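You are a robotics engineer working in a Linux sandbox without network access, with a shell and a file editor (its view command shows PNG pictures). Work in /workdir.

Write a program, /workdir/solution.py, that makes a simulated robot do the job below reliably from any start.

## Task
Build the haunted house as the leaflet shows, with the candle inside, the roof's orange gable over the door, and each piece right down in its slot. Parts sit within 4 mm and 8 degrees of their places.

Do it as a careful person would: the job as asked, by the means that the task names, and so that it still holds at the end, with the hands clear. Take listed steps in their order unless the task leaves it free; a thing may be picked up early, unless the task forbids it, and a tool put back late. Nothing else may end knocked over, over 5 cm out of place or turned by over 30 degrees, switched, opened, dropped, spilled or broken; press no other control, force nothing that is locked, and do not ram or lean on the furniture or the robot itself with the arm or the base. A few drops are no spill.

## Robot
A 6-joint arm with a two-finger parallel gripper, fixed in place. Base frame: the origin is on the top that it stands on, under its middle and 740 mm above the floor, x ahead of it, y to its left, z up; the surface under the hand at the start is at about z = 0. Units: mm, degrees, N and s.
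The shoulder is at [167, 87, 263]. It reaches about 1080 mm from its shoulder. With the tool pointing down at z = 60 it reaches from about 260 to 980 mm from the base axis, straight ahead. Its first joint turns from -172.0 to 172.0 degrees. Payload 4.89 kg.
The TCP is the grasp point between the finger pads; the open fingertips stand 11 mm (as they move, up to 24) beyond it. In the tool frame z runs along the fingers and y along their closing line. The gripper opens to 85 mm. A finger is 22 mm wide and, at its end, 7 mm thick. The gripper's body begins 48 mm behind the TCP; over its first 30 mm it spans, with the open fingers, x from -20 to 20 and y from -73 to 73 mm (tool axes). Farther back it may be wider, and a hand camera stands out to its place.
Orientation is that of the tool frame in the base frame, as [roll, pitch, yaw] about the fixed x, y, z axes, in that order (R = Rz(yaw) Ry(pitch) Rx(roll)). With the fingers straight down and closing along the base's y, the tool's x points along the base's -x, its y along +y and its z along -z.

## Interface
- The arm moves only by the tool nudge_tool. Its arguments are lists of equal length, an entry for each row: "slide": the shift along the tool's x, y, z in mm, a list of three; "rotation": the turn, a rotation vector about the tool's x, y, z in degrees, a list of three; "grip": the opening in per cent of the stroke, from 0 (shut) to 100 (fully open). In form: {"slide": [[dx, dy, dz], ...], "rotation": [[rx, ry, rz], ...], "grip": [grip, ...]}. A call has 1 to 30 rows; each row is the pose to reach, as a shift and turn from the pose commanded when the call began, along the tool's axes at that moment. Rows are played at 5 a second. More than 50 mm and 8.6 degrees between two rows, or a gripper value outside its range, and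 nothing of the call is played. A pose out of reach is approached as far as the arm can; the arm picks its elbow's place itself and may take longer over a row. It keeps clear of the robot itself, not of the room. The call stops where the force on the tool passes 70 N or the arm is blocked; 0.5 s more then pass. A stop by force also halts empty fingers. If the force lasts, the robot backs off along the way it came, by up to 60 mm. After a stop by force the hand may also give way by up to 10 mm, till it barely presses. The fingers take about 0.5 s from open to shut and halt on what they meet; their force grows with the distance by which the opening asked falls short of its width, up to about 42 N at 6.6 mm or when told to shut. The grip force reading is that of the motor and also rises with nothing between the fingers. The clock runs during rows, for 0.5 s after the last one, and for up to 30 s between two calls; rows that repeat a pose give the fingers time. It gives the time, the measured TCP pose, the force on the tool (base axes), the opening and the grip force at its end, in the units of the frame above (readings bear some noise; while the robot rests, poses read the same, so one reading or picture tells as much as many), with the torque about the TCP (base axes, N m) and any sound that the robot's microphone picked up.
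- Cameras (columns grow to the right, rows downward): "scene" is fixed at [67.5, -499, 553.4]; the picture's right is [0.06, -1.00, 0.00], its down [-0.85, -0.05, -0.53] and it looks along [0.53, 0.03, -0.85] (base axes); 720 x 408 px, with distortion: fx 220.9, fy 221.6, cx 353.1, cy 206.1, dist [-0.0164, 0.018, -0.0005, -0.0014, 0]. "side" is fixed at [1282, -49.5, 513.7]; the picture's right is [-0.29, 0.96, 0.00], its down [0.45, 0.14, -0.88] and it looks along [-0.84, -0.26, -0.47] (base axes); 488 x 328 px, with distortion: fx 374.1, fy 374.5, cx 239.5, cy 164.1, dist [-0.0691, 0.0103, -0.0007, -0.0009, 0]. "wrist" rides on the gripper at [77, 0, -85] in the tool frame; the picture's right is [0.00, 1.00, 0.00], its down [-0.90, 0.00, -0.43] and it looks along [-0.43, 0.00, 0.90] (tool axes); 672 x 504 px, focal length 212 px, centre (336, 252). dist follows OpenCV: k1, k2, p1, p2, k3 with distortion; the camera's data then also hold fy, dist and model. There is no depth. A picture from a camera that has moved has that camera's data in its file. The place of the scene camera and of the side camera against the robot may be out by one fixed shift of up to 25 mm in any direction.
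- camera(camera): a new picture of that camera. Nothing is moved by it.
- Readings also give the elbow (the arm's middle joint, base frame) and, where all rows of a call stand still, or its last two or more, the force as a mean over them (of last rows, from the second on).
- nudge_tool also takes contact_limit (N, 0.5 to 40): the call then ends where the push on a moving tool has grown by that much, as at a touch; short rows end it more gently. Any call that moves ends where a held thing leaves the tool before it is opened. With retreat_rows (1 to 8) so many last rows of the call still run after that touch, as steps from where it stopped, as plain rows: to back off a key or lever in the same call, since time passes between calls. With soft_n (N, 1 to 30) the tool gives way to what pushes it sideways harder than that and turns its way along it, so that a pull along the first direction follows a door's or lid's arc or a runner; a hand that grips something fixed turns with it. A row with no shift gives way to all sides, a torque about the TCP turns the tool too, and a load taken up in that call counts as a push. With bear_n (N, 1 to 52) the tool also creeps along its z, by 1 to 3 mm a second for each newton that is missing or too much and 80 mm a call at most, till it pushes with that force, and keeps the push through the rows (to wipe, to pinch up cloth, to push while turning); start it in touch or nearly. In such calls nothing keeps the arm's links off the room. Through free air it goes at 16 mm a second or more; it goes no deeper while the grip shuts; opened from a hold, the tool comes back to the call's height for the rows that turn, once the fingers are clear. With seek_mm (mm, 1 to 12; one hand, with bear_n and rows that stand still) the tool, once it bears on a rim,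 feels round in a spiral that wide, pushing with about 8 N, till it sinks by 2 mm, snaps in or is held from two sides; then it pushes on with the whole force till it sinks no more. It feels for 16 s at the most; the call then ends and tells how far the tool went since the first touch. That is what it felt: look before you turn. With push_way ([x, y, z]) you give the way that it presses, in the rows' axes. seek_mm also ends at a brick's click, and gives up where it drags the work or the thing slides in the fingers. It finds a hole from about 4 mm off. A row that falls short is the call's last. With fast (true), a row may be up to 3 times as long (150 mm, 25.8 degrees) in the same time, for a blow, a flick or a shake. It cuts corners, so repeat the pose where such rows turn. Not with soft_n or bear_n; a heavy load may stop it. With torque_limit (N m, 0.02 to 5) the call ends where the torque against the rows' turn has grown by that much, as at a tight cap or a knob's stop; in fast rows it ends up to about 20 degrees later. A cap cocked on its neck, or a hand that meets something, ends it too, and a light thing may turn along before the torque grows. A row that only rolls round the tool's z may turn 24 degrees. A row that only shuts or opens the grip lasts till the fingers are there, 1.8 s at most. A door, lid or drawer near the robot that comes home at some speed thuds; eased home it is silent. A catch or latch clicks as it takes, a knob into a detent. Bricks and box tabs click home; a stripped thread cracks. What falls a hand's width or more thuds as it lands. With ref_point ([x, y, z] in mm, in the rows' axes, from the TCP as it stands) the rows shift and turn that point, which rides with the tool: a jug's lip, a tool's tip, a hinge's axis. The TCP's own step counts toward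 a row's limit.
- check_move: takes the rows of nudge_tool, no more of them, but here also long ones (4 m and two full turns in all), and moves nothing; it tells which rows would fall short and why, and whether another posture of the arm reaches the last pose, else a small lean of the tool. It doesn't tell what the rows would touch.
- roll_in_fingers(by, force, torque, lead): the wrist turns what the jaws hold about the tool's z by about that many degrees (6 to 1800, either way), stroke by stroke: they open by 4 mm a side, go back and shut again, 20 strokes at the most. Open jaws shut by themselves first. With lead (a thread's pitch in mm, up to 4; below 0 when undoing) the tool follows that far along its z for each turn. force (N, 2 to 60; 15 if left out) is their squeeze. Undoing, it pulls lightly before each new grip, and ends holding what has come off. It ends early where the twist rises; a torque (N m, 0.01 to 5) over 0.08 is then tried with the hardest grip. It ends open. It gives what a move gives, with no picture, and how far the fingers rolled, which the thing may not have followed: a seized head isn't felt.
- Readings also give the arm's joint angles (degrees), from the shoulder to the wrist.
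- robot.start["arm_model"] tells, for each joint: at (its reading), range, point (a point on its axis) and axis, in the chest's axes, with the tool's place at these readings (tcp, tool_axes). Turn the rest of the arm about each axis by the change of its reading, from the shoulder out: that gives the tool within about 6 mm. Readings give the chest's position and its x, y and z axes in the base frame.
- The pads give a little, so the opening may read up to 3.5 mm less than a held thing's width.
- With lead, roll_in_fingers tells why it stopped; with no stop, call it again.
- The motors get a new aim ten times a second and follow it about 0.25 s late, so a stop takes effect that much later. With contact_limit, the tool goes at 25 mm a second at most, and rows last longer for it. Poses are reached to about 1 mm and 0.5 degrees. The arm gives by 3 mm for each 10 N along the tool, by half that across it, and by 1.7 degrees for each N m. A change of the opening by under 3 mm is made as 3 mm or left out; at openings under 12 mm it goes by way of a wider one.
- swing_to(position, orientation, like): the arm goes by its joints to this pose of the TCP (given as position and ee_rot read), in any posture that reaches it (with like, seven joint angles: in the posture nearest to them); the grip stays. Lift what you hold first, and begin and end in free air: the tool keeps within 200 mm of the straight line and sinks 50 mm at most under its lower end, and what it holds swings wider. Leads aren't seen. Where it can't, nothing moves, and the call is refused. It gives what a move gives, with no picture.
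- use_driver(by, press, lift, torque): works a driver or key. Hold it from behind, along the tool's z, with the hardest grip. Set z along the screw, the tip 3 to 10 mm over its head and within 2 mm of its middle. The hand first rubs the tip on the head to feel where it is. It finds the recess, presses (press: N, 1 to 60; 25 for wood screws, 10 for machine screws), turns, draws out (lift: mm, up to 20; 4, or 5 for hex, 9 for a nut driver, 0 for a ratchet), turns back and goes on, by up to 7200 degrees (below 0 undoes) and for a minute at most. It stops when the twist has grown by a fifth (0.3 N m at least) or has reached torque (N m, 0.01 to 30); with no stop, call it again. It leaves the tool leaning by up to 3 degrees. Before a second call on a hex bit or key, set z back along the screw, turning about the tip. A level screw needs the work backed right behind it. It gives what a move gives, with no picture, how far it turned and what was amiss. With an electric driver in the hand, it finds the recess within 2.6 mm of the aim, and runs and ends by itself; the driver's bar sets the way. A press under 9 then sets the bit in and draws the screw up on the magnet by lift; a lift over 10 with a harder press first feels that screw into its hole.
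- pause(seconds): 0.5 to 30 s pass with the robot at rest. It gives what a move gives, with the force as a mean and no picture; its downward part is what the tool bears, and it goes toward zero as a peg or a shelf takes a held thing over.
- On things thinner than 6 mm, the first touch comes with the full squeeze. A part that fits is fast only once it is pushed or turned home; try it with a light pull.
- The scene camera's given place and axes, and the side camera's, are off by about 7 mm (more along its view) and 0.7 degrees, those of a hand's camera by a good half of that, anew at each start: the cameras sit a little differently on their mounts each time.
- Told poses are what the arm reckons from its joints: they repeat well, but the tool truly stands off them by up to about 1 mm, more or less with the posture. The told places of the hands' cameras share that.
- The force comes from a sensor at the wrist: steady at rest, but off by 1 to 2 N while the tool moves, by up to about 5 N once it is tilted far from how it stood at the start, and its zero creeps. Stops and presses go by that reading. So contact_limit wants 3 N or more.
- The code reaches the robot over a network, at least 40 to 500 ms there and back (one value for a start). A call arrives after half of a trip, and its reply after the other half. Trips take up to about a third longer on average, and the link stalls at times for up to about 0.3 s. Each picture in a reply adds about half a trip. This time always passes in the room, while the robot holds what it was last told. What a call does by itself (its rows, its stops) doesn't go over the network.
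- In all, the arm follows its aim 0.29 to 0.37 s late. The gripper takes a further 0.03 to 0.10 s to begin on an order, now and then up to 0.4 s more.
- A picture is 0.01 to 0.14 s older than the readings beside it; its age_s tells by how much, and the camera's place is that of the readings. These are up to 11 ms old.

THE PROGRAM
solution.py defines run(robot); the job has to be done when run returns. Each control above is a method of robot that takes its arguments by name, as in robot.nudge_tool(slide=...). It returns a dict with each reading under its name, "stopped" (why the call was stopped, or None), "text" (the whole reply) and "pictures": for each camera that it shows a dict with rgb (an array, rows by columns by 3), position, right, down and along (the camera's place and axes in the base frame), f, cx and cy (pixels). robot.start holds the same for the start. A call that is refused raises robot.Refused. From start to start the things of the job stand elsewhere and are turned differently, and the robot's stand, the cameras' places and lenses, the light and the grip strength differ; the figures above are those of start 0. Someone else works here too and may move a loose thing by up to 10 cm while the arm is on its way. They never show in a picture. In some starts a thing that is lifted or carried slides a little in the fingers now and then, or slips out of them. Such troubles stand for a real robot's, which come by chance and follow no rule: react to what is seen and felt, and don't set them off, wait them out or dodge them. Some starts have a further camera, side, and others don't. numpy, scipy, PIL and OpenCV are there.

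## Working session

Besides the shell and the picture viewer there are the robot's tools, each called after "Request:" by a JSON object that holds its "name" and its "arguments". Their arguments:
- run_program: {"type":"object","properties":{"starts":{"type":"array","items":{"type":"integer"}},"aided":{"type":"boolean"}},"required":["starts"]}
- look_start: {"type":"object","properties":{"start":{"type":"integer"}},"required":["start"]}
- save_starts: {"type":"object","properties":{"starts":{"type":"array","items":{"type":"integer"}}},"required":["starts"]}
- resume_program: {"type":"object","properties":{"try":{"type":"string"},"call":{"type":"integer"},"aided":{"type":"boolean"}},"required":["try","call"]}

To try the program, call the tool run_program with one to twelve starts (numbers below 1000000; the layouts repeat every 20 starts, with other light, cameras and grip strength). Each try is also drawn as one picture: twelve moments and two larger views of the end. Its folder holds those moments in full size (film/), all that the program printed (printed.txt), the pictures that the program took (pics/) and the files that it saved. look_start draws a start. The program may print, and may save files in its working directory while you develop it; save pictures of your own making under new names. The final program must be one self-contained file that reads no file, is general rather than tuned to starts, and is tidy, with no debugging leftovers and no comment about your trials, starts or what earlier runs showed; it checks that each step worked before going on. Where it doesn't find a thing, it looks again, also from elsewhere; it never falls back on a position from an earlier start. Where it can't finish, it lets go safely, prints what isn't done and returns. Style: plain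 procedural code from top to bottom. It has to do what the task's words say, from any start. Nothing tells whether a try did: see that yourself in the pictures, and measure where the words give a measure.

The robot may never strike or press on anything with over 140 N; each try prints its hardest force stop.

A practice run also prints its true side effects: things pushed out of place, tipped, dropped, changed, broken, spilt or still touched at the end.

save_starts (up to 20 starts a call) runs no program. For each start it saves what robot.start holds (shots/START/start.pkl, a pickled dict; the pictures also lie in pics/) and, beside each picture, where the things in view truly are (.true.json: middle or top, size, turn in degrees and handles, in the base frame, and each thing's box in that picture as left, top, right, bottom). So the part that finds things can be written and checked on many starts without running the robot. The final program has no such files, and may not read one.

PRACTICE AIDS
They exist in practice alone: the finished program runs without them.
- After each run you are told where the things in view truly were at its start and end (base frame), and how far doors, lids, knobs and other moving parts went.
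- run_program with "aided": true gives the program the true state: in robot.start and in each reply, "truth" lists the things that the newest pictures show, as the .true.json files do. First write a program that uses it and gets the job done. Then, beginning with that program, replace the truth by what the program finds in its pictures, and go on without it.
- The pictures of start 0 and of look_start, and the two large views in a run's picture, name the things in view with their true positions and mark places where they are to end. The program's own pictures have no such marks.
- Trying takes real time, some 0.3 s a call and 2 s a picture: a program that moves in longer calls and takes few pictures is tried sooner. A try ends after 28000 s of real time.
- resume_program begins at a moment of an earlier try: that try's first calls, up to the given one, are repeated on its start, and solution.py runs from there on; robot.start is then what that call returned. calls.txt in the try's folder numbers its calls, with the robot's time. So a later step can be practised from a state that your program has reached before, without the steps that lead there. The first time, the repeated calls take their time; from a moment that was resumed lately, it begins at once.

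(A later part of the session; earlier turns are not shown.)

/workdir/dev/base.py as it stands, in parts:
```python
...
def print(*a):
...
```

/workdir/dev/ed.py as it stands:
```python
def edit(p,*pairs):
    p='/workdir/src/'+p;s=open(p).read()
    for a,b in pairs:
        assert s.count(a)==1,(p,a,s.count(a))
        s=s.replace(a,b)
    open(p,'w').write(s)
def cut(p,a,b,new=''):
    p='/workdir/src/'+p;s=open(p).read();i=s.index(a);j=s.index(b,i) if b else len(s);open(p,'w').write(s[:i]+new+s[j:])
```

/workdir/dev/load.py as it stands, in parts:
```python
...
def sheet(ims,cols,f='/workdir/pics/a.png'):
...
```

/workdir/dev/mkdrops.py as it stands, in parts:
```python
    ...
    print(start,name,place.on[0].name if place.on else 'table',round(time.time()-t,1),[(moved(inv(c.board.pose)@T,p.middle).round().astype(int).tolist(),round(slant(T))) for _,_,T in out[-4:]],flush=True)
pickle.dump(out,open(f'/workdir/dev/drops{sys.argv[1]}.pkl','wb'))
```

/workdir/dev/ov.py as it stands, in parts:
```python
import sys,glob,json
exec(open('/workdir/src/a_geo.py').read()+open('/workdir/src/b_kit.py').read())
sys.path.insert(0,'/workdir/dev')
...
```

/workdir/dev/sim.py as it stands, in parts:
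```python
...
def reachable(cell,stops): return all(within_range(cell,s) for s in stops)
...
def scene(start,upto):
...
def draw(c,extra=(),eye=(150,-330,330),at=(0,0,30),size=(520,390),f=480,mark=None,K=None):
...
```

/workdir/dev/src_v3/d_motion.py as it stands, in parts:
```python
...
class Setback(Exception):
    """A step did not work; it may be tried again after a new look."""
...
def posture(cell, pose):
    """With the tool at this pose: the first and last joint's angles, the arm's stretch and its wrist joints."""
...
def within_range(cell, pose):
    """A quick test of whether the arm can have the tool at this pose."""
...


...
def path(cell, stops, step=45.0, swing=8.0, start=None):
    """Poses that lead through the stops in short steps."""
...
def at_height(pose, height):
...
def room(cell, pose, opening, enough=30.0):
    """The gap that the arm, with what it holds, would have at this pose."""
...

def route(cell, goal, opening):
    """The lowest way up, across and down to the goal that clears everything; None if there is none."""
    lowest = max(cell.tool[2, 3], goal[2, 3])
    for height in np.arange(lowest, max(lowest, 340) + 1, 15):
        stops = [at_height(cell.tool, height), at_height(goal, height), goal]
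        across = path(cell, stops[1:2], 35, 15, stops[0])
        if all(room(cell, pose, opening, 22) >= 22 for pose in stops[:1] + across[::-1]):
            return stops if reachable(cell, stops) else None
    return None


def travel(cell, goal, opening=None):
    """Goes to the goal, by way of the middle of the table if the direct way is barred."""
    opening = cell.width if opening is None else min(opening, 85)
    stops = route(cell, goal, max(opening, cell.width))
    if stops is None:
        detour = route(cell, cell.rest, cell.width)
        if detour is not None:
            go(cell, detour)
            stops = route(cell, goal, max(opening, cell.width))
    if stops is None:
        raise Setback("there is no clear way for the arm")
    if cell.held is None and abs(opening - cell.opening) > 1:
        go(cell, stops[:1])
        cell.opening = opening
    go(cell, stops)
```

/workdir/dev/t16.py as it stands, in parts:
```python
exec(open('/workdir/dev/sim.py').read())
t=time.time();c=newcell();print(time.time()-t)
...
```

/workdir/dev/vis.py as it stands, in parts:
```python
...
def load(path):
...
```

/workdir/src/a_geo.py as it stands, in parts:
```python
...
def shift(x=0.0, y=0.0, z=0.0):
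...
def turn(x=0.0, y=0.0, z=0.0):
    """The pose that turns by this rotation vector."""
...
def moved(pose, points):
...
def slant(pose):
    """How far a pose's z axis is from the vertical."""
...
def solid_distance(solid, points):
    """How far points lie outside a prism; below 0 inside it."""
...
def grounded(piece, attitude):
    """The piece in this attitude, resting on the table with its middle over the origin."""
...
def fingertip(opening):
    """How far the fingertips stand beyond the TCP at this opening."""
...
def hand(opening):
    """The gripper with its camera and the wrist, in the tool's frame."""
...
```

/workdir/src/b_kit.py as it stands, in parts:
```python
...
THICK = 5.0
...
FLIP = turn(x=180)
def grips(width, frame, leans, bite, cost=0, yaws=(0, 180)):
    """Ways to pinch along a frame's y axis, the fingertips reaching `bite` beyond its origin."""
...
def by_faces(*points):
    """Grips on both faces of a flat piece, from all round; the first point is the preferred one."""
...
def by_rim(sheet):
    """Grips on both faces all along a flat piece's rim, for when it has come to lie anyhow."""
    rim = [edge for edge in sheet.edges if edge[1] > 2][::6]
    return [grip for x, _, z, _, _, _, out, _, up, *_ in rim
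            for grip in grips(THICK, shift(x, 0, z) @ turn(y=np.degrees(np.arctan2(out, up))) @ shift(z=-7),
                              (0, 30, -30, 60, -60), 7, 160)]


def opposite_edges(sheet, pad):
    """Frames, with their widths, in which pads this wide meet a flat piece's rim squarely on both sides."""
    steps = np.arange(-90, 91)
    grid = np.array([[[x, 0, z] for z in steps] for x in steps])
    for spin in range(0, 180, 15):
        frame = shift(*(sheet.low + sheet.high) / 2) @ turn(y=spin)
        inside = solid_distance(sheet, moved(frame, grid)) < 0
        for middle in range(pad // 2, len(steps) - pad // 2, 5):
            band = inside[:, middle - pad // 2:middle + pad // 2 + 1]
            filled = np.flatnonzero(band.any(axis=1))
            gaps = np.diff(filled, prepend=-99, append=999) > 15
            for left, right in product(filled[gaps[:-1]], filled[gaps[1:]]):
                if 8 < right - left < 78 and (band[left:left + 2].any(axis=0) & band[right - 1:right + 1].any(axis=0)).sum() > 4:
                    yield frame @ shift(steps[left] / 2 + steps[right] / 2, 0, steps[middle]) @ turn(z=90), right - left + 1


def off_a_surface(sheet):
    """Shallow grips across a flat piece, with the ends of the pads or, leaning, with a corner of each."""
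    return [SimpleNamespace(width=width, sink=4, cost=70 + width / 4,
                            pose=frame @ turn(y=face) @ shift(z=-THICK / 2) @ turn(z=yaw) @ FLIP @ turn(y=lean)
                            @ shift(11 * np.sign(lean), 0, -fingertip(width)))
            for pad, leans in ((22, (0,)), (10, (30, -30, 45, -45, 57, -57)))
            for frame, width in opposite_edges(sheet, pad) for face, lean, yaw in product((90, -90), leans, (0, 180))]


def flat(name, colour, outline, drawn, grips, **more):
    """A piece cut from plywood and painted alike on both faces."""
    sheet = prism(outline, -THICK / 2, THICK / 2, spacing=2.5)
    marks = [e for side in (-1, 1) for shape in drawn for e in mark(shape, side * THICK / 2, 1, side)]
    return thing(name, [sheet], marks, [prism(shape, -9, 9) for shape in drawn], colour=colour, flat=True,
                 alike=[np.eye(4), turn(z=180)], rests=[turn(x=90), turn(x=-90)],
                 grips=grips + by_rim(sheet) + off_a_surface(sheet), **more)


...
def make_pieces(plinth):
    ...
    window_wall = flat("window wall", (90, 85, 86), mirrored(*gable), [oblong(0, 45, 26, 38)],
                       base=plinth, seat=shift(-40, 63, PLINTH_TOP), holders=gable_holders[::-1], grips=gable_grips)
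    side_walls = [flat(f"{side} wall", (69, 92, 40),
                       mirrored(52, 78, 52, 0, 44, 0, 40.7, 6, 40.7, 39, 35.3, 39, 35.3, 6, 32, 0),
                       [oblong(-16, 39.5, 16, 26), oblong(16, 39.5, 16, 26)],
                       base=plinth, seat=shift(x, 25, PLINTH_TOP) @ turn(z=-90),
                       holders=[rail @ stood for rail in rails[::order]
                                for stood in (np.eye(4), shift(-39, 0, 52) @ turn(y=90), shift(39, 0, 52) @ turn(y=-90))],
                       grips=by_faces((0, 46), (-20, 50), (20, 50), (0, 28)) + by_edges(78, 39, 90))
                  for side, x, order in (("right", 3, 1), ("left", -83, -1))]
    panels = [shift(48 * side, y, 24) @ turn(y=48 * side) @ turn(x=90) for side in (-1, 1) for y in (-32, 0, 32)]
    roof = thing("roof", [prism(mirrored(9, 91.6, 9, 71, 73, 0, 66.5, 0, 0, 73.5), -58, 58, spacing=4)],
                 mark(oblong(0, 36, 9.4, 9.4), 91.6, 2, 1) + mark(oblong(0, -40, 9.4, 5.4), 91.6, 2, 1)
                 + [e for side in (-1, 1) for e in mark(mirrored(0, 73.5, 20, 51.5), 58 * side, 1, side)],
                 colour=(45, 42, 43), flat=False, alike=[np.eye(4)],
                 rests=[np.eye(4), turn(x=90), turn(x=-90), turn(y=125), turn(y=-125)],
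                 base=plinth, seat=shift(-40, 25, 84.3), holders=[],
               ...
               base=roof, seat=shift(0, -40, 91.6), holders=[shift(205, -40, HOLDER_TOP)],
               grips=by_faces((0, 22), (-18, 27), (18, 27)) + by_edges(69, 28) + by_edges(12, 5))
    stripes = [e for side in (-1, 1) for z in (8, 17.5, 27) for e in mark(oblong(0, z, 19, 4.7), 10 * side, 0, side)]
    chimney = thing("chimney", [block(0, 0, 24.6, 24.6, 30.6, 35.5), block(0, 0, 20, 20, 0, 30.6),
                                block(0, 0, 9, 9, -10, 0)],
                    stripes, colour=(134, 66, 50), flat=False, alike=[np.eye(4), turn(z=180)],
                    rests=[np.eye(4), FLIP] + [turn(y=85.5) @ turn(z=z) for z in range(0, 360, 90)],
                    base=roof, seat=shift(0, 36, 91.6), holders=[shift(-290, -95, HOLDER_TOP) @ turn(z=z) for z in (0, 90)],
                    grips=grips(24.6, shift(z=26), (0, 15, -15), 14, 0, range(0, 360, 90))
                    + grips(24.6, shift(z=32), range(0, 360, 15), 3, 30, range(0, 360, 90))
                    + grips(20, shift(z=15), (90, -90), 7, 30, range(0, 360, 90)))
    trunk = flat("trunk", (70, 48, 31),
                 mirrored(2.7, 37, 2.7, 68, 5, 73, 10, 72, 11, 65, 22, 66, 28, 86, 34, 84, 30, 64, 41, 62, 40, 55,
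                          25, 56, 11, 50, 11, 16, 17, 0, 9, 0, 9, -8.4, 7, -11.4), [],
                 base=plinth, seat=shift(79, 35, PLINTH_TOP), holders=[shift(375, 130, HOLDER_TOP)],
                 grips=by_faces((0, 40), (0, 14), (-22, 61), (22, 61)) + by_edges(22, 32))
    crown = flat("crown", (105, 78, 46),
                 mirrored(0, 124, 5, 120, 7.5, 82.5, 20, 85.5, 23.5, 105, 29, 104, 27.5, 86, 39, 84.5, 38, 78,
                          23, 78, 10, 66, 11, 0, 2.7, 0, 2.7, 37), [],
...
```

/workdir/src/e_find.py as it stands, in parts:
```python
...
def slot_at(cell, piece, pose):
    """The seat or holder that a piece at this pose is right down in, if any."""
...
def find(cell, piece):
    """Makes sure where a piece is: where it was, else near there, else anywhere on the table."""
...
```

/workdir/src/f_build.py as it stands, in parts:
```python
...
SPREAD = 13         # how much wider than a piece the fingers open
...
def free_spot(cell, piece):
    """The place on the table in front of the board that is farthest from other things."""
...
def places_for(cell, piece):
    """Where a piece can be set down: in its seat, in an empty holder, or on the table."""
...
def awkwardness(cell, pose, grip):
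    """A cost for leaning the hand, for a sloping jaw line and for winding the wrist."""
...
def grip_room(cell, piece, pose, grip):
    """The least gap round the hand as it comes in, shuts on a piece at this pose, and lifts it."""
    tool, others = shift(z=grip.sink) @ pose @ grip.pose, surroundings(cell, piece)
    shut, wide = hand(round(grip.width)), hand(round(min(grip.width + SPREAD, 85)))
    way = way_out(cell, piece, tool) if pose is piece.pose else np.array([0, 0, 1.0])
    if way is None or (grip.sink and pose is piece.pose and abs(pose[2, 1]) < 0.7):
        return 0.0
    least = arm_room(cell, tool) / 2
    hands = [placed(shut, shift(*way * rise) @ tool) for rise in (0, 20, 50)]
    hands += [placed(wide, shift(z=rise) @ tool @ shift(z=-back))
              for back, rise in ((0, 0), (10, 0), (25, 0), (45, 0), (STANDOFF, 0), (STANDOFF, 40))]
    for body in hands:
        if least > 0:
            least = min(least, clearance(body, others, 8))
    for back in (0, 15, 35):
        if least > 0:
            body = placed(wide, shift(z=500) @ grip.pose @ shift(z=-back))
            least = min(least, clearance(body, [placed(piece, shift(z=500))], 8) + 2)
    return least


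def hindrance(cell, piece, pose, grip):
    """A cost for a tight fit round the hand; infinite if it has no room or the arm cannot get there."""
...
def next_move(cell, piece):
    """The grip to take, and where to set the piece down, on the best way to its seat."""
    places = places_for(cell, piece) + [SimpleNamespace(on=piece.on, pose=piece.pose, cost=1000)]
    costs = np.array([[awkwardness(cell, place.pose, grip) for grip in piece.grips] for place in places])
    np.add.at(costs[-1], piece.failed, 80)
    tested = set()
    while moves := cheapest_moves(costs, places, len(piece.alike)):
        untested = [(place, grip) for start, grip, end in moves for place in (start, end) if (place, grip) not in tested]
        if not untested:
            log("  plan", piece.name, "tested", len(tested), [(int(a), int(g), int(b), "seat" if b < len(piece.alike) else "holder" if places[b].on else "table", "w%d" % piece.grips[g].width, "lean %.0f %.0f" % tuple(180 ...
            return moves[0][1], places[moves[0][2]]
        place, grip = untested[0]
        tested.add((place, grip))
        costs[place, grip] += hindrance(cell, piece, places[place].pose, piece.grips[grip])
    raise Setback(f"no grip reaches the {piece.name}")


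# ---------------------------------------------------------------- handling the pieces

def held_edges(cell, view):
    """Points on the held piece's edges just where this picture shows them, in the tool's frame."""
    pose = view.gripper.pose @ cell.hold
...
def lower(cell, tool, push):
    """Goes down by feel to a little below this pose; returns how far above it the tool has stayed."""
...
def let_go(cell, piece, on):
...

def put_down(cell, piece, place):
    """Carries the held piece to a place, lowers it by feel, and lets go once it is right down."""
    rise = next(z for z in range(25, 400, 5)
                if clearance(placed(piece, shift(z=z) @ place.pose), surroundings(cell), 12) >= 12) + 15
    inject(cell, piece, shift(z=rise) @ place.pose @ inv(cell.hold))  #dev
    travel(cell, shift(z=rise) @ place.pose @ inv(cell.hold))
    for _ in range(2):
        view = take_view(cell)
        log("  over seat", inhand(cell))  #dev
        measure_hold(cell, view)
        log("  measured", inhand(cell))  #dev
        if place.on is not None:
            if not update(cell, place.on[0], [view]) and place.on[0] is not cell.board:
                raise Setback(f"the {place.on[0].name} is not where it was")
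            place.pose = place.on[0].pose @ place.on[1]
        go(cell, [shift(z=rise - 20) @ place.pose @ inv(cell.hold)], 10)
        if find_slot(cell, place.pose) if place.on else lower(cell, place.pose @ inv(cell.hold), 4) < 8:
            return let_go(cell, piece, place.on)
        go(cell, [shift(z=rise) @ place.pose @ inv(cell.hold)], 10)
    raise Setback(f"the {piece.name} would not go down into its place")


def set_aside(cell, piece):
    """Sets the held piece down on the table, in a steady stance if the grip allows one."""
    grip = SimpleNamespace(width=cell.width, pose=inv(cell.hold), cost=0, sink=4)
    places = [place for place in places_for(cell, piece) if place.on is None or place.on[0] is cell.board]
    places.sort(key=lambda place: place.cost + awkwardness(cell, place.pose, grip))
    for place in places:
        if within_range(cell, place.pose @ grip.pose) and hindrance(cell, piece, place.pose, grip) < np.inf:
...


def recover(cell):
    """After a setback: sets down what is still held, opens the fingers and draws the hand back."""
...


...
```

View /workdir/pics/a.png

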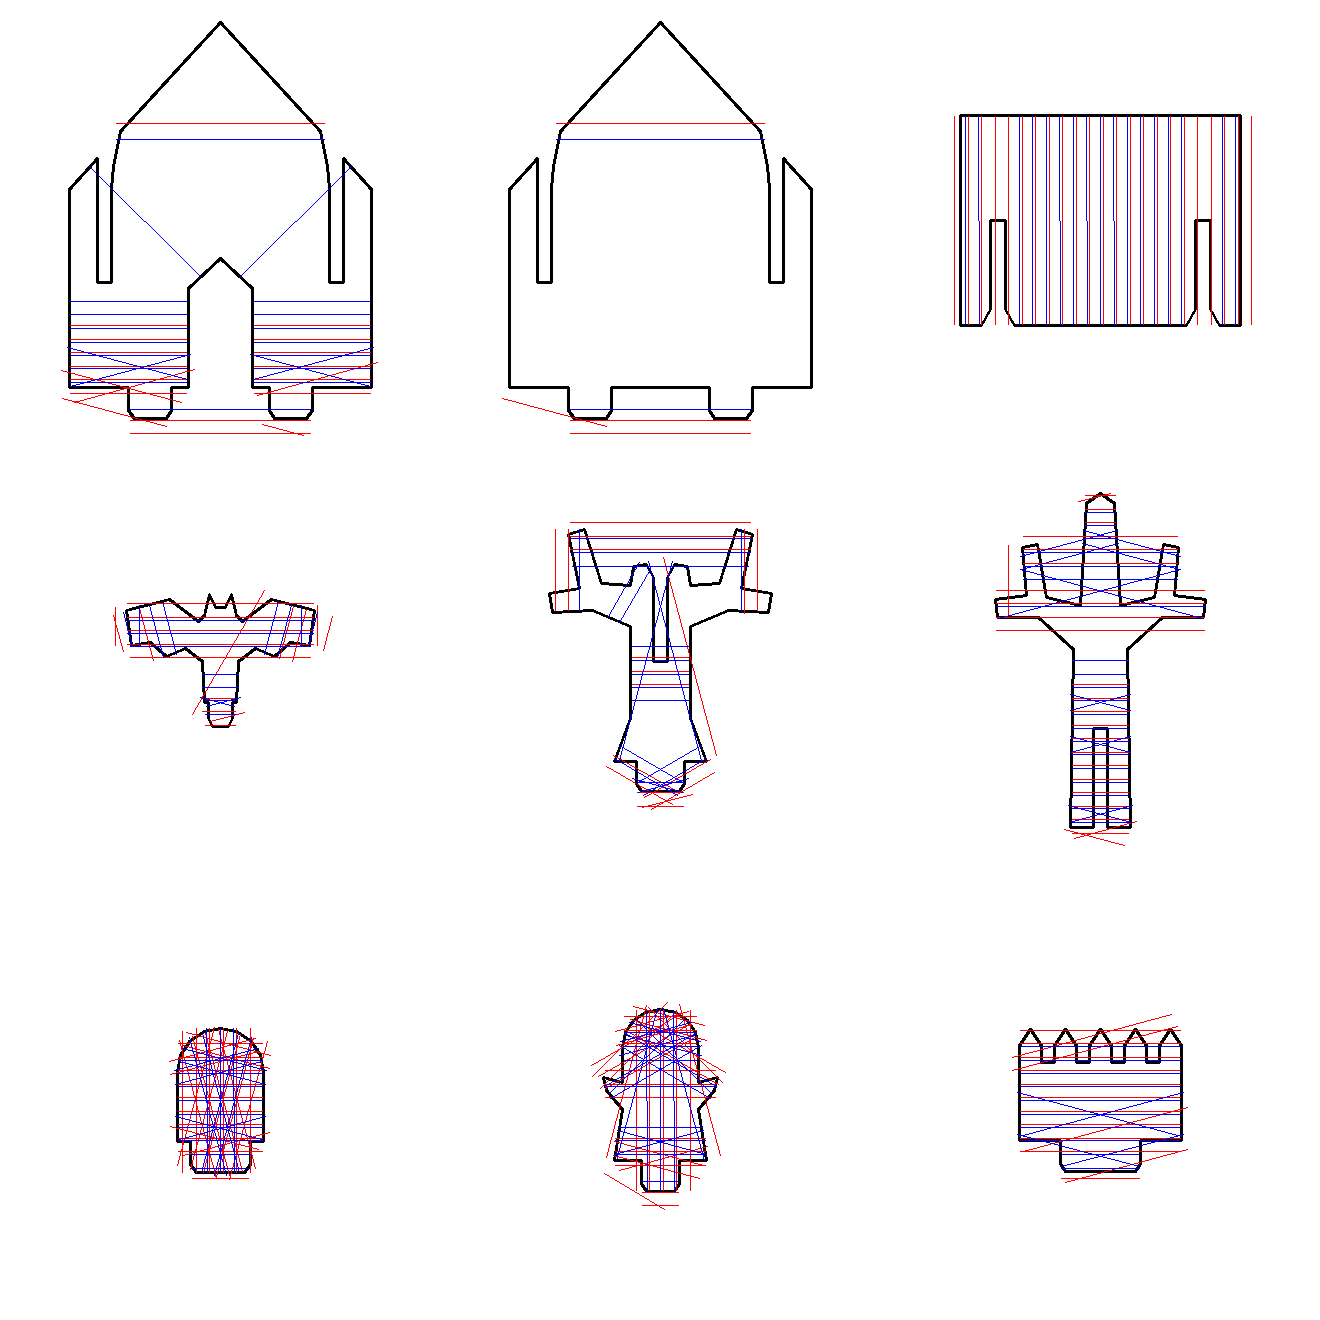

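```bash
cd /workdir && python - <<'E'
exec(open('dev/ed.py').read())
cut('b_kit.py','def opposite_edges(','def flat(',
'''def opposite_edges(sheet, pad):
    """Where pads this wide can pinch a flat piece's rim: frames with their widths and lengths of contact."""
    steps = np.arange(-90, 91)
    grid = np.array([[[x, 0, z] for z in steps] for x in steps])
    for spin in range(0, 180, 15):
        frame = shift(*(sheet.low + sheet.high) / 2) @ turn(y=spin)
        inside = solid_distance(sheet, moved(frame, grid)) < 0
        for middle in range(pad // 2, len(steps) - pad // 2, 5):
            band = inside[:, middle - pad // 2:middle + pad // 2 + 1]
            filled = np.flatnonzero(band.any(axis=1))
            gaps = np.diff(filled, prepend=-99, append=999) > 15
            for left, right in product(filled[gaps[:-1]], filled[gaps[1:]]):
                sides = band[left:left + 2].any(axis=0), band[right - 1:right + 1].any(axis=0)
                contact = (sides[0] & sides[1])[1:-1].sum()
                if 8 < right - left < 78 and contact > 1 and all(side.sum() > 6 or not side[::pad].any() for side in sides):
                    yield frame @ shift((left + right) / 2 - 90, 0, middle - 90) @ turn(z=90), right - left + 1, contact


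def off_a_surface(sheet):
    """Shallow grips across a flat piece, with the ends of the pads or, leaning, with a corner of each."""
    middle = (sheet.low + sheet.high) / 2
    return [SimpleNamespace(width=width, sink=4, cost=60 + 0.6 * norm(frame[:3, 3] - middle) + 8 * max(9 - contact, 0),
                            pose=frame @ turn(y=face) @ shift(z=-THICK / 2) @ turn(z=yaw) @ FLIP @ turn(y=lean)
                            @ shift(11 * np.sign(lean), 0, -fingertip(width)))
            for pad, leans in ((22, (0,)), (10, (30, -30, 45, -45, 57, -57)))
            for frame, width, contact in opposite_edges(sheet, pad)
            for face, lean, yaw in product((90, -90), leans, (0, 180))]


''')
cut('d_motion.py','def route(','def travel(',
'''def route(cell, goal, opening):
    """The lowest way up, across and down to the goal that clears everything; None if there is none."""
    lowest = max(cell.tool[2, 3], goal[2, 3])
    for margin, rising in ((22, True), (22, False), (8, True), (8, False)):
        refusals = 0
        for height in np.arange(lowest, max(lowest, 340) + 1, 15):
            stops = [at_height(cell.tool, height) if rising else cell.tool, at_height(goal, height), goal]
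            across = path(cell, stops[1:2], 35, 15, stops[0])
            if refusals < 3 and all(room(cell, pose, opening, margin) >= margin for pose in stops[:1] + across[::-1]):
                if reachable(cell, stops):
                    return stops
                refusals += 1
    return None


''')
edit('f_build.py',('''        costs[place, grip] += hindrance(cell, piece, places[place].pose, piece.grips[grip])
    raise''','''        costs[place, grip] += hindrance(cell, piece, places[place].pose, piece.grips[grip])
    while np.isfinite(costs[-1, grip := costs[-1].argmin()]):
        if (len(places) - 1, grip) in tested:
            log("  plan", piece.name, "tested", len(tested), "LAY", grip, "w%d" % piece.grips[grip].width, "lean %.0f" % (180 - slant(piece.pose @ piece.grips[grip].pose)))  #dev
            return grip, None
        tested.add((len(places) - 1, grip))
        costs[-1, grip] += hindrance(cell, piece, piece.pose, piece.grips[grip])
    raise'''))
E
cat > dev/stats.py <<'E'
exec(open('/workdir/dev/sim.py').read())
D=pickle.load(open(f'/workdir/dev/drops{sys.argv[1]}.pkl','rb'));out=[];last=['']
def log(*a): last[0]=' '.join(map(str,a))
sel=eval(sys.argv[2]) if len(sys.argv)>2 else range(len(D));key=None
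for i in sel:
    start,name,T=D[i]
    if key!=(start,name): c=scene(start,name);key=start,name
    p=c.by[name];p.pose=T;p.on=slot_at(c,p,T);t=time.time()
    if p.on: continue
    try: g,place=next_move(c,p);r='lay' if place is None else 'ok%d'%last[0].count("'w")
    except Setback as e: r='FAIL'
    print(i,start,name,r,round(time.time()-t),moved(inv(c.board.pose)@T,p.middle).round().astype(int).tolist(),'n_z %.2f'%T[2,1],round(slant(T)),last[0][last[0].find('tested'):] if r!='FAIL' else '',flush=True)
E
export OMP_NUM_THREADS=1 OPENBLAS_NUM_THREADS=1; (timeout 1500 python dev/stats.py 1 > /tmp/o1 2>&1 &) ; timeout 570 python dev/stats.py 2 > /tmp/o2 2>&1; wc -l /tmp/o1 /tmp/o2; cat /tmp/o1 /tmp/o2 | grep -o " ok. \| lay \| FAIL " | sort | uniq -c; grep "FAIL\|lay" /tmp/o1 /tmp/o2 | cut -c1-120
```

```text
   87 /tmp/o1
  108 /tmp/o2
  195 total
      8  FAIL 
     30  lay 
    112  ok1 
     44  ok2 
      1  ok3 
/tmp/o1:10 0 window wall lay 1 [-299, 78, 56] n_z -0.00 131 tested 68 LAY 198 w5 lean 4
/tmp/o1:12 0 right wall lay 21 [-161, 15, 39] n_z 0.87 67 tested 1168 LAY 625 w77 lean 29
/tmp/o1:13 0 right wall lay 27 [-220, 96, 21] n_z -1.00 90 tested 1314 LAY 606 w77 lean 0
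/tmp/o1:14 0 right wall lay 43 [-206, 78, 58] n_z 0.00 90 tested 2295 LAY 54 w5 lean 0
/tmp/o1:16 0 left wall lay 26 [-89, 111, 20] n_z -0.97 105 tested 1562 LAY 630 w77 lean 15
/tmp/o1:17 0 left wall FAIL 4 [-269, 14, 30] n_z 0.82 55 
/tmp/o1:18 0 left wall lay 34 [-139, 57, 23] n_z -0.97 77 tested 1955 LAY 710 w77 lean 26
/tmp/o1:19 0 left wall lay 25 [-150, 17, 44] n_z 0.92 70 tested 1503 LAY 891 w77 lean 28
/tmp/o1:30 0 chimney FAIL 0 [-213, 16, 17] n_z 1.00 86 
/tmp/o1:43 0 gravestone lay 2 [234, -74, 22] n_z 0.00 90 tested 101 LAY 334 w5 lean 0
/tmp/o1:54 0 left fence lay 2 [-241, -25, 36] n_z -0.00 90 tested 130 LAY 18 w5 lean 0
/tmp/o1:69 3 right wall lay 29 [-212, 16, 21] n_z 1.00 90 tested 1633 LAY 629 w77 lean 0
/tmp/o1:71 3 right wall lay 9 [-246, 94, 21] n_z -1.00 90 tested 668 LAY 630 w77 lean 0
/tmp/o1:72 3 left wall lay 33 [-355, 17, 21] n_z 1.00 90 tested 2006 LAY 657 w77 lean 0
/tmp/o1:74 3 left wall lay 24 [-253, 67, 19] n_z -0.98 90 tested 1532 LAY 650 w77 lean 11
/tmp/o1:75 3 left wall lay 26 [-134, 39, 23] n_z -0.93 69 tested 1718 LAY 674 w77 lean 21
/tmp/o2:6 7 door wall lay 5 [-251, 38, 56] n_z -0.00 131 tested 295 LAY 198 w5 lean 4
/tmp/o2:12 7 right wall lay 30 [-236, 33, 19] n_z 0.99 95 tested 1583 LAY 641 w77 lean 10
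/tmp/o2:13 7 right wall lay 24 [-210, 26, 37] n_z 0.90 78 tested 1154 LAY 891 w77 lean 15
/tmp/o2:14 7 right wall lay 36 [-204, 94, 21] n_z -1.00 90 tested 1749 LAY 650 w77 lean 0
/tmp/o2:17 7 left wall lay 25 [-215, 22, 39] n_z 0.90 70 tested 1470 LAY 891 w77 lean 25
/tmp/o2:18 7 left wall FAIL 5 [-260, 12, 31] n_z 0.80 53 
/tmp/o2:27 7 bat lay 1 [162, -33, 33] n_z -0.05 164 tested 75 LAY 40 w5 lean 5
/tmp/o2:28 7 chimney FAIL 0 [-146, -70, 17] n_z -1.00 86 
/tmp/o2:29 7 chimney FAIL 0 [-206, 15, 17] n_z -0.00 86 
/tmp/o2:44 7 ghost lay 3 [431, 141, 27] n_z -0.00 132 tested 194 LAY 197 w5 lean 18
/tmp/o2:48 7 right fence lay 3 [-229, -288, 26] n_z 0.00 180 tested 234 LAY 193 w60 lean 0
/tmp/o2:57 5 candle lay 1 [-130, -190, 18] n_z 0.99 90 tested 31 LAY 138 w36 lean 7
/tmp/o2:67 5 window wall lay 1 [-291, 73, 56] n_z 0.00 131 tested 62 LAY 198 w5 lean 4
/tmp/o2:70 5 right wall lay 12 [-278, 120, 20] n_z -0.99 85 tested 698 LAY 655 w77 lean 10
/tmp/o2:71 5 right wall lay 33 [-158, 96, 24] n_z -1.00 87 tested 1698 LAY 650 w77 lean 5
/tmp/o2:72 5 left wall lay 30 [-358, 16, 21] n_z 1.00 90 tested 1919 LAY 665 w77 lean 0
/tmp/o2:74 5 left wall lay 33 [-237, 60, 20] n_z -0.98 100 tested 1933 LAY 650 w77 lean 12
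/tmp/o2:85 5 chimney FAIL 0 [-273, 139, 17] n_z -0.00 86 
/tmp/o2:97 5 gravestone FAIL 5 [-41, -35, 26] n_z -1.00 90 
/tmp/o2:98 5 gravestone FAIL 4 [89, -92, 20] n_z 0.64 90 
/tmp/o2:99 5 gravestone lay 2 [147, -71, 27] n_z -0.00 122 tested 189 LAY 24 w5 lean 2
/tmp/o2:107 5 right fence lay 2 [-297, -179, 30] n_z -0.00 90 tested 97 LAY 55 w5 lean 0
```

```bash
cd /workdir && cat > dev/show.py <<'E'
exec(open('/workdir/dev/sim.py').read())
ims=[]
for k,i in eval(sys.argv[1]):
    start,name,T=pickle.load(open(f'/workdir/dev/drops{k}.pkl','rb'))[i];c=scene(start,name);p=c.by[name];p.pose=T
    m=moved(inv(c.board.pose)@T,p.middle);im=draw(c,eye=m+[110,-170,230],at=m,size=(440,340),f=520,mark=p);cv2.putText(im,f'{k}/{i} {name}',(4,16),0,.55,(0,0,0));ims.append(im)
sheet(ims,4)
E
cat > dev/rests.py <<'E'
exec(open('/workdir/dev/sim.py').read())
last=['']
def log(*a): last[0]=' '.join(map(str,a))
for start in eval(sys.argv[1]):
  for name in eval(sys.argv[2]):
    c=scene(start,name);p=c.by[name];spot=free_spot(c,p)
    for k,r in enumerate(p.rests[:1] if p.flat else p.rests[:4]):
        p.pose=spot@turn(z=20)@r;p.on=None;t=time.time()
        try: g,place=next_move(c,p)
        except Setback as e: last[0]='tested FAIL'
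        print(start,name,k,round(time.time()-t),last[0][last[0].find('tested'):].replace("'",''),flush=True)
E
export OMP_NUM_THREADS=1 OPENBLAS_NUM_THREADS=1; pkill -f stats.py; python dev/show.py "[(1,17),(1,30),(2,18),(2,28),(2,29),(2,85),(2,97),(2,98)]" & python dev/rests.py "(0,)" "[p.name for p in newcell().pieces]"; wait
```

```text
0 candle 0 0 tested 2 [(20, 21, 0, seat, w36, lean 0 0, room 8.0 5.5)]
0 candle 1 2 tested 117 [(20, 96, 18, table, w36, lean 45 45, room 3.7 3.6), (18, 2, 3, seat, w36, lean 0 0, room 8.0 5.5)]
0 door wall 0 5 tested 133 [(20, 1289, 0, seat, w77, lean 45 45, room 4.0 6.4)]
0 window wall 0 1 tested 28 [(22, 837, 0, seat, w77, lean 45 45, room 4.0 5.5)]
0 right wall 0 13 tested 698 LAY 649 w77 lean 0
0 left wall 0 14 tested 1003 LAY 649 w77 lean 0
0 roof 0 0 tested 2 [(41, 7, 0, seat, w18, lean 0 0, room 8.0 8.0)]
0 roof 1 0 tested 2 [(41, 13, 0, seat, w18, lean 60 30, room 6.2 6.2)]
0 roof 2 1 tested 6 [(41, 21, 0, seat, w18, lean 45 45, room 8.0 5.7)]
0 roof 3 1 tested 8 [(41, 72, 38, table, w5, lean 46 45, room 8.0 8.0), (38, 1, 0, seat, w18, lean 60 30, room 6.2 6.2)]
0 bat 0 2 tested 50 [(20, 639, 0, seat, w69, lean 45 45, room 4.0 8.0)]
0 chimney 0 0 tested 2 [(46, 0, 0, seat, w24, lean 0 0, room 8.0 8.0)]
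0 chimney 1 1 tested FAIL
0 chimney 2 0 tested 6 [(46, 28, 0, seat, w24, lean 26 60, room 5.1 8.0)]
0 chimney 3 0 tested 10 [(46, 93, 1, seat, w24, lean 26 60, room 5.1 8.0)]
0 trunk 0 3 tested 100 [(20, 913, 0, seat, w67, lean 45 45, room 4.0 7.7)]
0 crown 0 5 tested 114 [(24, 1163, 0, seat, w21, lean 45 45, room 4.0 5.3)]
0 gravestone 0 3 tested 97 [(20, 572, 1, seat, w31, lean 57 33, room 4.0 7.3)]
0 ghost 0 3 tested 93 [(22, 664, 1, seat, w27, lean 45 45, room 4.0 6.6)]
0 right fence 0 3 tested 98 [(20, 649, 1, seat, w59, lean 45 45, room 4.0 8.0)]
0 left fence 0 3 tested 98 [(22, 649, 1, seat, w59, lean 45 45, room 4.0 8.0)]
```

View /workdir/pics/a.png

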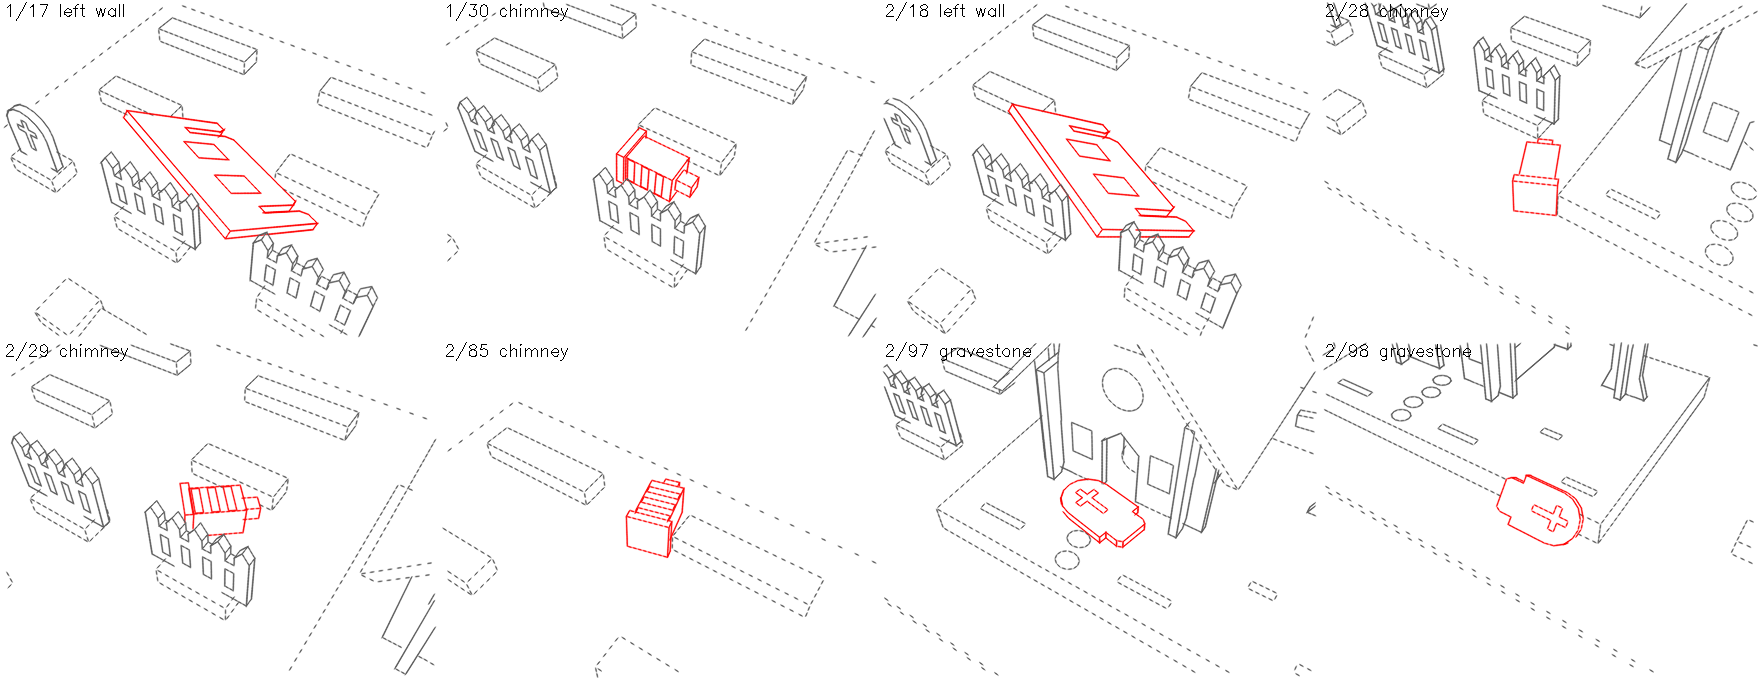

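```bash
cd /workdir && cat > dev/t16.py <<'E'
exec(open('/workdir/dev/sim.py').read())
for name in ('right wall','left wall'):
  c=scene(0,name);p=c.by[name];p.on=None;p.pose=free_spot(c,p)@p.rests[0]
  P=places_for(c,p)
  for k,pl in enumerate(P):
    if pl.on is None or (k>0 and k%2): continue
    ok=[(i,round(r,1)) for i,g in enumerate(p.grips) if awkwardness(c,pl.pose,g)<inf and (g.sink==0 or i%7<2) and (r:=grip_room(c,p,pl.pose,g))>1.2] if (inf:=np.inf) else 0
    face=[(tuple(moved(p.grips[i].pose,np.array([0,0,17.])).round().astype(int)[[0,2]].tolist()),round(np.degrees(np.arctan2(*-p.grips[i].pose[[0,2],2]))),r) for i,r in ok if p.grips[i].width==5]
    print(name,k,moved(inv(c.board.pose)@pl.pose,p.middle).round(),round(slant(pl.pose)),'sink',sum(p.grips[i].sink>0 for i,r in ok),'edge',sum(p.grips[i].sink==0 and p.grips[i].width>5 for i,r in ok),'face',len(face),sorted({f[1] for f in face}) )
    if k==0: print([(a,b,float(r)) for a,b,r in face if abs(b)>15])
E
python dev/t16.py | cut -c1-900
```

```text
right wall 0 [ 3. 25. 63.] 0 sink 0 edge 0 face 16 [-15, -10, 0, 10, 15]
[]
right wall 2 [-215.   50.   45.] 0 sink 0 edge 0 face 88 [-60, -45, -40, -30, -20, -15, -10, 0, 10, 15, 20, 30]
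right wall 4 [-215.   50.   58.] 90 sink 34 edge 6 face 94 [-135, -120, -119, -105, -100, -90, -89, -80, -75, -70, -60, -59, -50, -45]
right wall 6 [-215.   50.   58.] 90 sink 31 edge 6 face 89 [45, 50, 59, 60, 70, 75, 80, 89, 90, 100, 105, 119, 120, 135]
left wall 0 [-83.  25.  63.] 0 sink 0 edge 0 face 16 [-15, -10, 0, 10, 15]
[]
left wall 2 [-360.   50.   45.] 0 sink 0 edge 0 face 64 [-15, -10, 0, 10, 15, 20, 30]
left wall 4 [-360.   50.   58.] 90 sink 29 edge 8 face 68 [-105, -100, -90, -89, -80, -75, -70, -60, -59]
left wall 6 [-360.   50.   58.] 90 sink 26 edge 8 face 60 [75, 80, 89, 90, 100, 105, 119, 120]
left wall 8 [-215.   50.   45.] 0 sink 0 edge 0 face 95 [-60, -45, -40, -30, -20, -15, -10, 0, 10, 15, 20, 30]
left wall 10 [-215.   50.   58.] 90 sink 34 edge 6 face 97 [-135, -120, -119, -105, -100, -90, -89, -80, -75, -70, -60, -59, -50, -45]
left wall 12 [-215.   50.   58.] 90 sink 31 edge 6 face 94 [45, 50, 59, 60, 70, 75, 80, 89, 90, 100, 105, 119, 120, 135]
```

```bash
cd /workdir && cat > dev/t16.py <<'E'
exec(open('/workdir/dev/sim.py').read())
for name in ('right wall',):
  c=scene(0,name);p=c.by[name];p.on=None;p.pose=free_spot(c,p)@p.rests[0]
  P=places_for(c,p);P=[pl for pl in P if pl.on]+[pl for pl in P if not pl.on][::4]
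  G=[g for g in p.grips if g.sink==0 or abs(g.pose[0,3])>0]
  F=np.array([[awkwardness(c,pl.pose,g)<np.inf and grip_room(c,p,pl.pose,g)>1.2 for g in G] for pl in P])
  print((F*1)@F.T)
  for a,b in ((2,4),(2,5),(2,6),(3,4),(4,8),(4,9),(4,10)):
    print(a,b,[(i,G[i].width,round(180-slant(P[a].pose@G[i].pose)),round(180-slant(P[b].pose@G[i].pose)),round(grip_room(c,p,P[a].pose,G[i]),1),round(grip_room(c,p,P[b].pose,G[i]),1)) for i in np.flatnonzero(F[a]&F[b])][:5])
  pl=P[9]
  for i in np.flatnonzero(F[4])[-40::5]:
    g=G[i];print(i,g.width,g.sink,[(round(180-slant(q.pose@g.pose)),round(grip_room(c,p,q.pose,g),1)) for q in P[8:]])
E
python dev/t16.py | sed 's/np.[a-z0-9]*//g' | cut -c1-400
```

```text
[[ 16  16  16  16   0   0   0   0   0   0   0   0]
 [ 16  16  16  16   0   0   0   0   0   0   0   0]
 [ 16  16  88  74   0   0   0   0   0   0   0   0]
 [ 16  16  74  87   0   0   0   0   0   0   0   0]
 [  0   0   0   0 216   0   0 185  28  43   8   6]
 [  0   0   0   0   0 211 180   0  10   8  27  43]
 [  0   0   0   0   0 180 211   0   8   6  28  43]
 [  0   0   0   0 185   0   0 215  27  43  10   8]
 [  0   0   0   0  28  10   8  27 149 143 102 121]
 [  0   0   0   0  43   8   6  43 143 175 121 134]
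 [  0   0   0   0   8  27  28  10 102 121 149 143]
 [  0   0   0   0   6  43  43   8 121 134 143 175]]
2 4 []
2 5 []
2 6 []
3 4 []
4 8 [((701), (77), 45, 45, (5.5), (4.0)), ((705), (77), 33, 57, (5.5), (4.0)), ((725), (77), 45, 45, (5.5), (4.0)), ((729), (77), 33, 57, (5.5), (4.0)), ((749), (77), 45, 45, (5.5), (4.0))]
4 9 [((701), (77), 45, 45, (5.5), (4.0)), ((702), (77), 45, 45, (5.5), (4.0)), ((705), (77), 33, 57, (5.5), (4.0)), ((725), (77), 45, 45, (5.5), (4.0)), ((726), (77), 45, 45, (5.5), (4.0))]
4 10 [((941), (77), 45, 45, (5.5), (2.0)), ((942), (77), 45, 45, (5.5), (2.0)), ((965), (77), 45, 45, (5.5), (4.0)), ((966), (77), 45, 45, (5.5), (4.0)), ((989), (77), 45, 45, (2.9), (4.0))]
897 77 4 [(57, (4.0)), (57, (4.0)), (57, (-22.8)), (57, (-25.4))]
911 77 4 [(123, (-100.9)), (123, (-100.9)), (123, (-139.2)), (123, (-100.9))]
932 77 4 [(123, (-100.9)), (123, (-100.9)), (123, (-139.4)), (123, (-100.9))]
946 77 4 [(57, (-11.6)), (57, (-11.6)), (57, (-16.5)), (57, (-21.8))]
969 77 4 [(57, (4.0)), (57, (4.0)), (57, (-13.5)), (57, (-19.6))]
990 77 4 [(45, (4.0)), (45, (4.0)), (45, (4.0)), (45, (4.0))]
1014 77 4 [(45, (4.0)), (45, (4.0)), (45, (4.0)), (45, (4.0))]
1038 77 4 [(45, (4.0)), (45, (4.0)), (45, (4.0)), (45, (4.0))]
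```

```bash
cd /workdir && python - <<'E'
exec(open('dev/ed.py').read())
edit('b_kit.py',('''    return [grip for x, _, z, _, _, _, out, _, up, *_ in rim
            for grip in grips(THICK, shift(x, 0, z) @ turn(y=np.degrees(np.arctan2(out, up))) @ shift(z=-7),
                              (0, 30, -30, 60, -60), 7, 160)]''',
'''    return [grip for x, _, z, _, _, _, out, _, up, *_ in rim
            for leans, bite, cost in (((0, 30, -30, 60, -60), 14, 160), ((0,), 7, 260))
            for grip in grips(THICK, shift(x, 0, z) @ turn(y=np.degrees(np.arctan2(out, up))) @ shift(z=-bite / 2),
                              leans, bite / 2, cost)]'''),
('def flat(name, colour, outline, drawn, grips, **more):','def flat(name, colour, outline, drawn, grips, stands=(), **more):'),
('rests=[turn(x=90), turn(x=-90)],\n                 grips','rests=[turn(x=90), turn(x=-90), *stands],\n                 grips'),
('''                       grips=by_faces((0, 46)''','''                       stands=[np.eye(4), turn(y=90), turn(y=-90)],
                       grips=by_faces((0, 46)'''),
('''                    grips=grips(24.6, shift(z=26), (0, 15, -15), 14, 0, range(0, 360, 90))
                    + grips(24.6, shift(z=32), range(0, 360, 15), 3, 30, range(0, 360, 90))
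                    + grips(20, shift(z=15), (90, -90), 7, 30, range(0, 360, 90)))''',
'''                    grips=[grip for width, z, leans, bite, cost in (
                        (24.6, 26, (0, 15, -15), 14, 0), (24.6, 32, range(0, 360, 15), 3, 30),
                        (20, 12, range(60, 301, 15), 6, 40), (20, 15, (90, -90), -3, 160), (9, -12, (90, -90), 4, 200))
                        for grip in grips(width, shift(z=z), leans, bite, cost, range(0, 360, 90))]
                    + grips(45.5, shift(z=12.75) @ turn(x=90), range(0, 360, 30), 5, 120))'''))
edit('f_build.py',("if way is None or (grip.sink and pose is piece.pose and abs(pose[2, 1]) < 0.7):","if way is None or (grip.sink and pose is piece.pose and abs(pose[2, 1]) < 0.5):"))
cut('f_build.py','def set_aside(','def recover(',
'''def lay_down(cell, piece):
    """Sets the held piece down on the free table, as near to a steady stance as the grip allows."""
    spot, body, ways = free_spot(cell, piece), hand(round(min(cell.width + SPREAD, 85))), []
    downs = np.array([rest[2, :3] for rest in piece.rests[:2 if piece.flat else None]])
    for yaw, lean, side in product(range(0, 360, 30), range(0, 61, 10), range(0, 360, 30)):
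        attitude = turn(z=yaw + side) @ turn(y=lean) @ turn(z=-side) @ FLIP @ cell.hold
        tool = spot @ grounded(piece, attitude) @ inv(cell.hold)
        fall = max(-moved(tool, body.corners)[:, 2].min(), 0)
        tilt = np.degrees(np.arccos(np.clip((downs @ attitude[2, :3]).max(), -1, 1)))
        if within_range(cell, tool):
            ways.append((tilt + 2 * fall + 0.05 * abs(posture(cell, tool).last), shift(z=fall) @ tool))
    for _, tool in sorted(ways, key=lambda way: way[0]):
        if room(cell, shift(z=40) @ tool, body.opening) > 25 and reachable(cell, [shift(z=200) @ tool, tool]):
            travel(cell, shift(z=40) @ tool)
            lower(cell, shift(z=-20) @ tool, 4)
            return let_go(cell, piece, None)
    raise Setback(f"there is no place to set the {piece.name} down")


def set_aside(cell, piece):
    """Sets the held piece down in a holder or on the table."""
    grip = SimpleNamespace(width=cell.width, pose=inv(cell.hold), cost=0, sink=4)
    places = [place for place in places_for(cell, piece) if place.on is None or place.on[0] is cell.board]
    places.sort(key=lambda place: place.cost + awkwardness(cell, place.pose, grip))
    for place in places:
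        if within_range(cell, place.pose @ grip.pose) and hindrance(cell, piece, place.pose, grip) < np.inf:
            try:
                return put_down(cell, piece, place)
            except Setback:
                if cell.held is None:
                    raise
                break
    lay_down(cell, piece)


''')
edit('f_build.py',('''        put_down(cell, piece, place)


def build''','''        if place is None:
            lay_down(cell, piece)
        else:
            put_down(cell, piece, place)


def build'''),("if room(cell, shift(z=40) @ tool, body.opening) > 25","if room(cell, shift(z=40) @ tool, cell.width + SPREAD) > 25"))
E
export OMP_NUM_THREADS=1 OPENBLAS_NUM_THREADS=1; python dev/rests.py "(0,3,5)" "['right wall','left wall','chimney']" > /tmp/o1 & python dev/rests.py "(2,12)" "[p.name for p in newcell().pieces]" > /tmp/o2; wait; cat /tmp/o1 | cut -c1-200;  grep "wall\|FAIL\|LAY\|ghost\|roof" /tmp/o2 | cut -c1-200
```

```text
0 right wall 0 19 tested 997 [(48, 961, 46, table, w77, lean 45 45, room 4.0 5.5), (46, 6, 2, holder, w5, lean 60 30, room 7.5 7.5), (2, 0, 0, seat, w5, lean 0 0, room 8.0 8.0)]
0 left wall 0 20 tested 1068 [(54, 959, 23, table, w77, lean 30 60, room 4.0 5.5), (23, 66, 2, holder, w5, lean 60 30, room 7.5 7.5), (2, 0, 0, seat, w5, lean 0 0, room 8.0 8.0)]
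0 chimney 0 0 tested 2 [(46, 0, 0, seat, w24, lean 0 0, room 8.0 8.0)]
0 chimney 1 3 tested 411 LAY 142 w20 lean 0
0 chimney 2 0 tested 6 [(46, 28, 0, seat, w24, lean 26 60, room 5.1 8.0)]
0 chimney 3 1 tested 11 [(46, 93, 1, seat, w24, lean 26 60, room 5.1 8.0)]
3 right wall 0 21 tested 1163 [(48, 961, 36, table, w77, lean 45 45, room 4.0 5.5), (36, 6, 2, holder, w5, lean 60 30, room 7.5 7.5), (2, 0, 0, seat, w5, lean 0 0, room 8.0 8.0)]
3 left wall 0 21 tested 1194 [(54, 959, 23, table, w77, lean 30 60, room 4.0 5.5), (23, 66, 2, holder, w5, lean 60 30, room 7.5 7.5), (2, 0, 0, seat, w5, lean 0 0, room 8.0 8.0)]
3 chimney 0 0 tested 2 [(46, 3, 0, seat, w24, lean 0 0, room 8.0 8.0)]
3 chimney 1 3 tested 410 LAY 143 w20 lean 0
3 chimney 2 0 tested 5 [(46, 28, 0, seat, w24, lean 26 60, room 5.1 8.0)]
3 chimney 3 0 tested 11 [(46, 93, 1, seat, w24, lean 26 60, room 5.1 8.0)]
5 right wall 0 21 tested 1139 [(48, 939, 17, table, w77, lean 45 45, room 4.0 5.5), (17, 68, 2, holder, w5, lean 70 20, room 8.0 5.8), (2, 0, 0, seat, w5, lean 0 0, room 8.0 8.0)]
5 left wall 0 21 tested 1117 [(54, 939, 23, table, w77, lean 45 45, room 4.0 5.5), (23, 66, 2, holder, w5, lean 60 30, room 7.5 7.5), (2, 0, 0, seat, w5, lean 0 0, room 8.0 8.0)]
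5 chimney 0 0 tested 2 [(46, 3, 0, seat, w24, lean 0 0, room 8.0 8.0)]
5 chimney 1 3 tested 409 LAY 143 w20 lean 0
5 chimney 2 0 tested 6 [(46, 28, 0, seat, w24, lean 26 60, room 5.1 8.0)]
5 chimney 3 1 tested 11 [(46, 93, 1, seat, w24, lean 26 60, room 5.1 8.0)]
2 door wall 0 5 tested 125 [(20, 1387, 0, seat, w77, lean 45 45, room 4.0 6.4)]
2 window wall 0 1 tested 27 [(22, 923, 0, seat, w77, lean 45 45, room 4.0 5.5)]
2 right wall 0 16 tested 815 [(48, 965, 36, table, w77, lean 57 33, room 4.0 5.5), (36, 6, 2, holder, w5, lean 60 30, room 7.5 7.5), (2, 0, 0, seat, w5, lean 0 0, room 8.0 8.0)]
2 left wall 0 17 tested 850 [(54, 965, 42, table, w77, lean 57 33, room 4.0 5.5), (42, 67, 3, holder, w5, lean 60 30, room 7.5 7.5), (3, 1, 0, seat, w5, lean 0 0, room 8.0 8.0)]
2 roof 0 0 tested 2 [(41, 7, 0, seat, w18, lean 0 0, room 8.0 8.0)]
2 roof 1 0 tested 2 [(41, 13, 0, seat, w18, lean 60 30, room 6.2 6.2)]
2 roof 2 1 tested 5 [(41, 21, 0, seat, w18, lean 45 45, room 8.0 5.7)]
2 roof 3 1 tested 6 [(41, 72, 38, table, w5, lean 46 45, room 8.0 8.0), (38, 1, 0, seat, w18, lean 60 30, room 6.2 6.2)]
2 chimney 1 3 tested 400 LAY 143 w20 lean 0
2 ghost 0 3 tested 83 [(22, 672, 1, seat, w27, lean 57 33, room 4.0 5.8)]
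12 door wall 0 4 tested 123 [(20, 1339, 0, seat, w43, lean 45 45, room 4.0 4.3)]
12 window wall 0 1 tested 29 [(22, 923, 0, seat, w77, lean 45 45, room 3.9 5.5)]
12 right wall 0 11 tested 606 [(48, 961, 31, table, w77, lean 45 45, room 4.0 5.5), (31, 67, 2, holder, w5, lean 60 30, room 7.5 5.0), (2, 0, 0, seat, w5, lean 0 0, room 8.0 8.0)]
12 left wall 0 12 tested 557 [(54, 965, 13, holder, w77, lean 57 33, room 4.0 5.5), (13, 78, 8, holder, w5, lean 45 45, room 7.9 7.9), (8, 0, 0, seat, w5, lean 0 0, room 8.0 8.0)]
12 roof 0 0 tested 2 [(41, 7, 0, seat, w18, lean 0 0, room 8.0 8.0)]
12 roof 1 0 tested 2 [(41, 13, 0, seat, w18, lean 60 30, room 6.2 6.2)]
12 roof 2 1 tested 5 [(41, 21, 0, seat, w18, lean 45 45, room 8.0 5.7)]
12 roof 3 1 tested 6 [(41, 72, 38, table, w5, lean 46 45, room 8.0 8.0), (38, 1, 0, seat, w18, lean 60 30, room 6.2 6.2)]
12 chimney 1 3 tested 357 LAY 143 w20 lean 0
12 ghost 0 16 tested 849 [(22, 913, 5, holder, w39, lean 57 43, room 4.0 2.7), (5, 0, 0, seat, w5, lean 0 0, room 8.0 3.5)]
```

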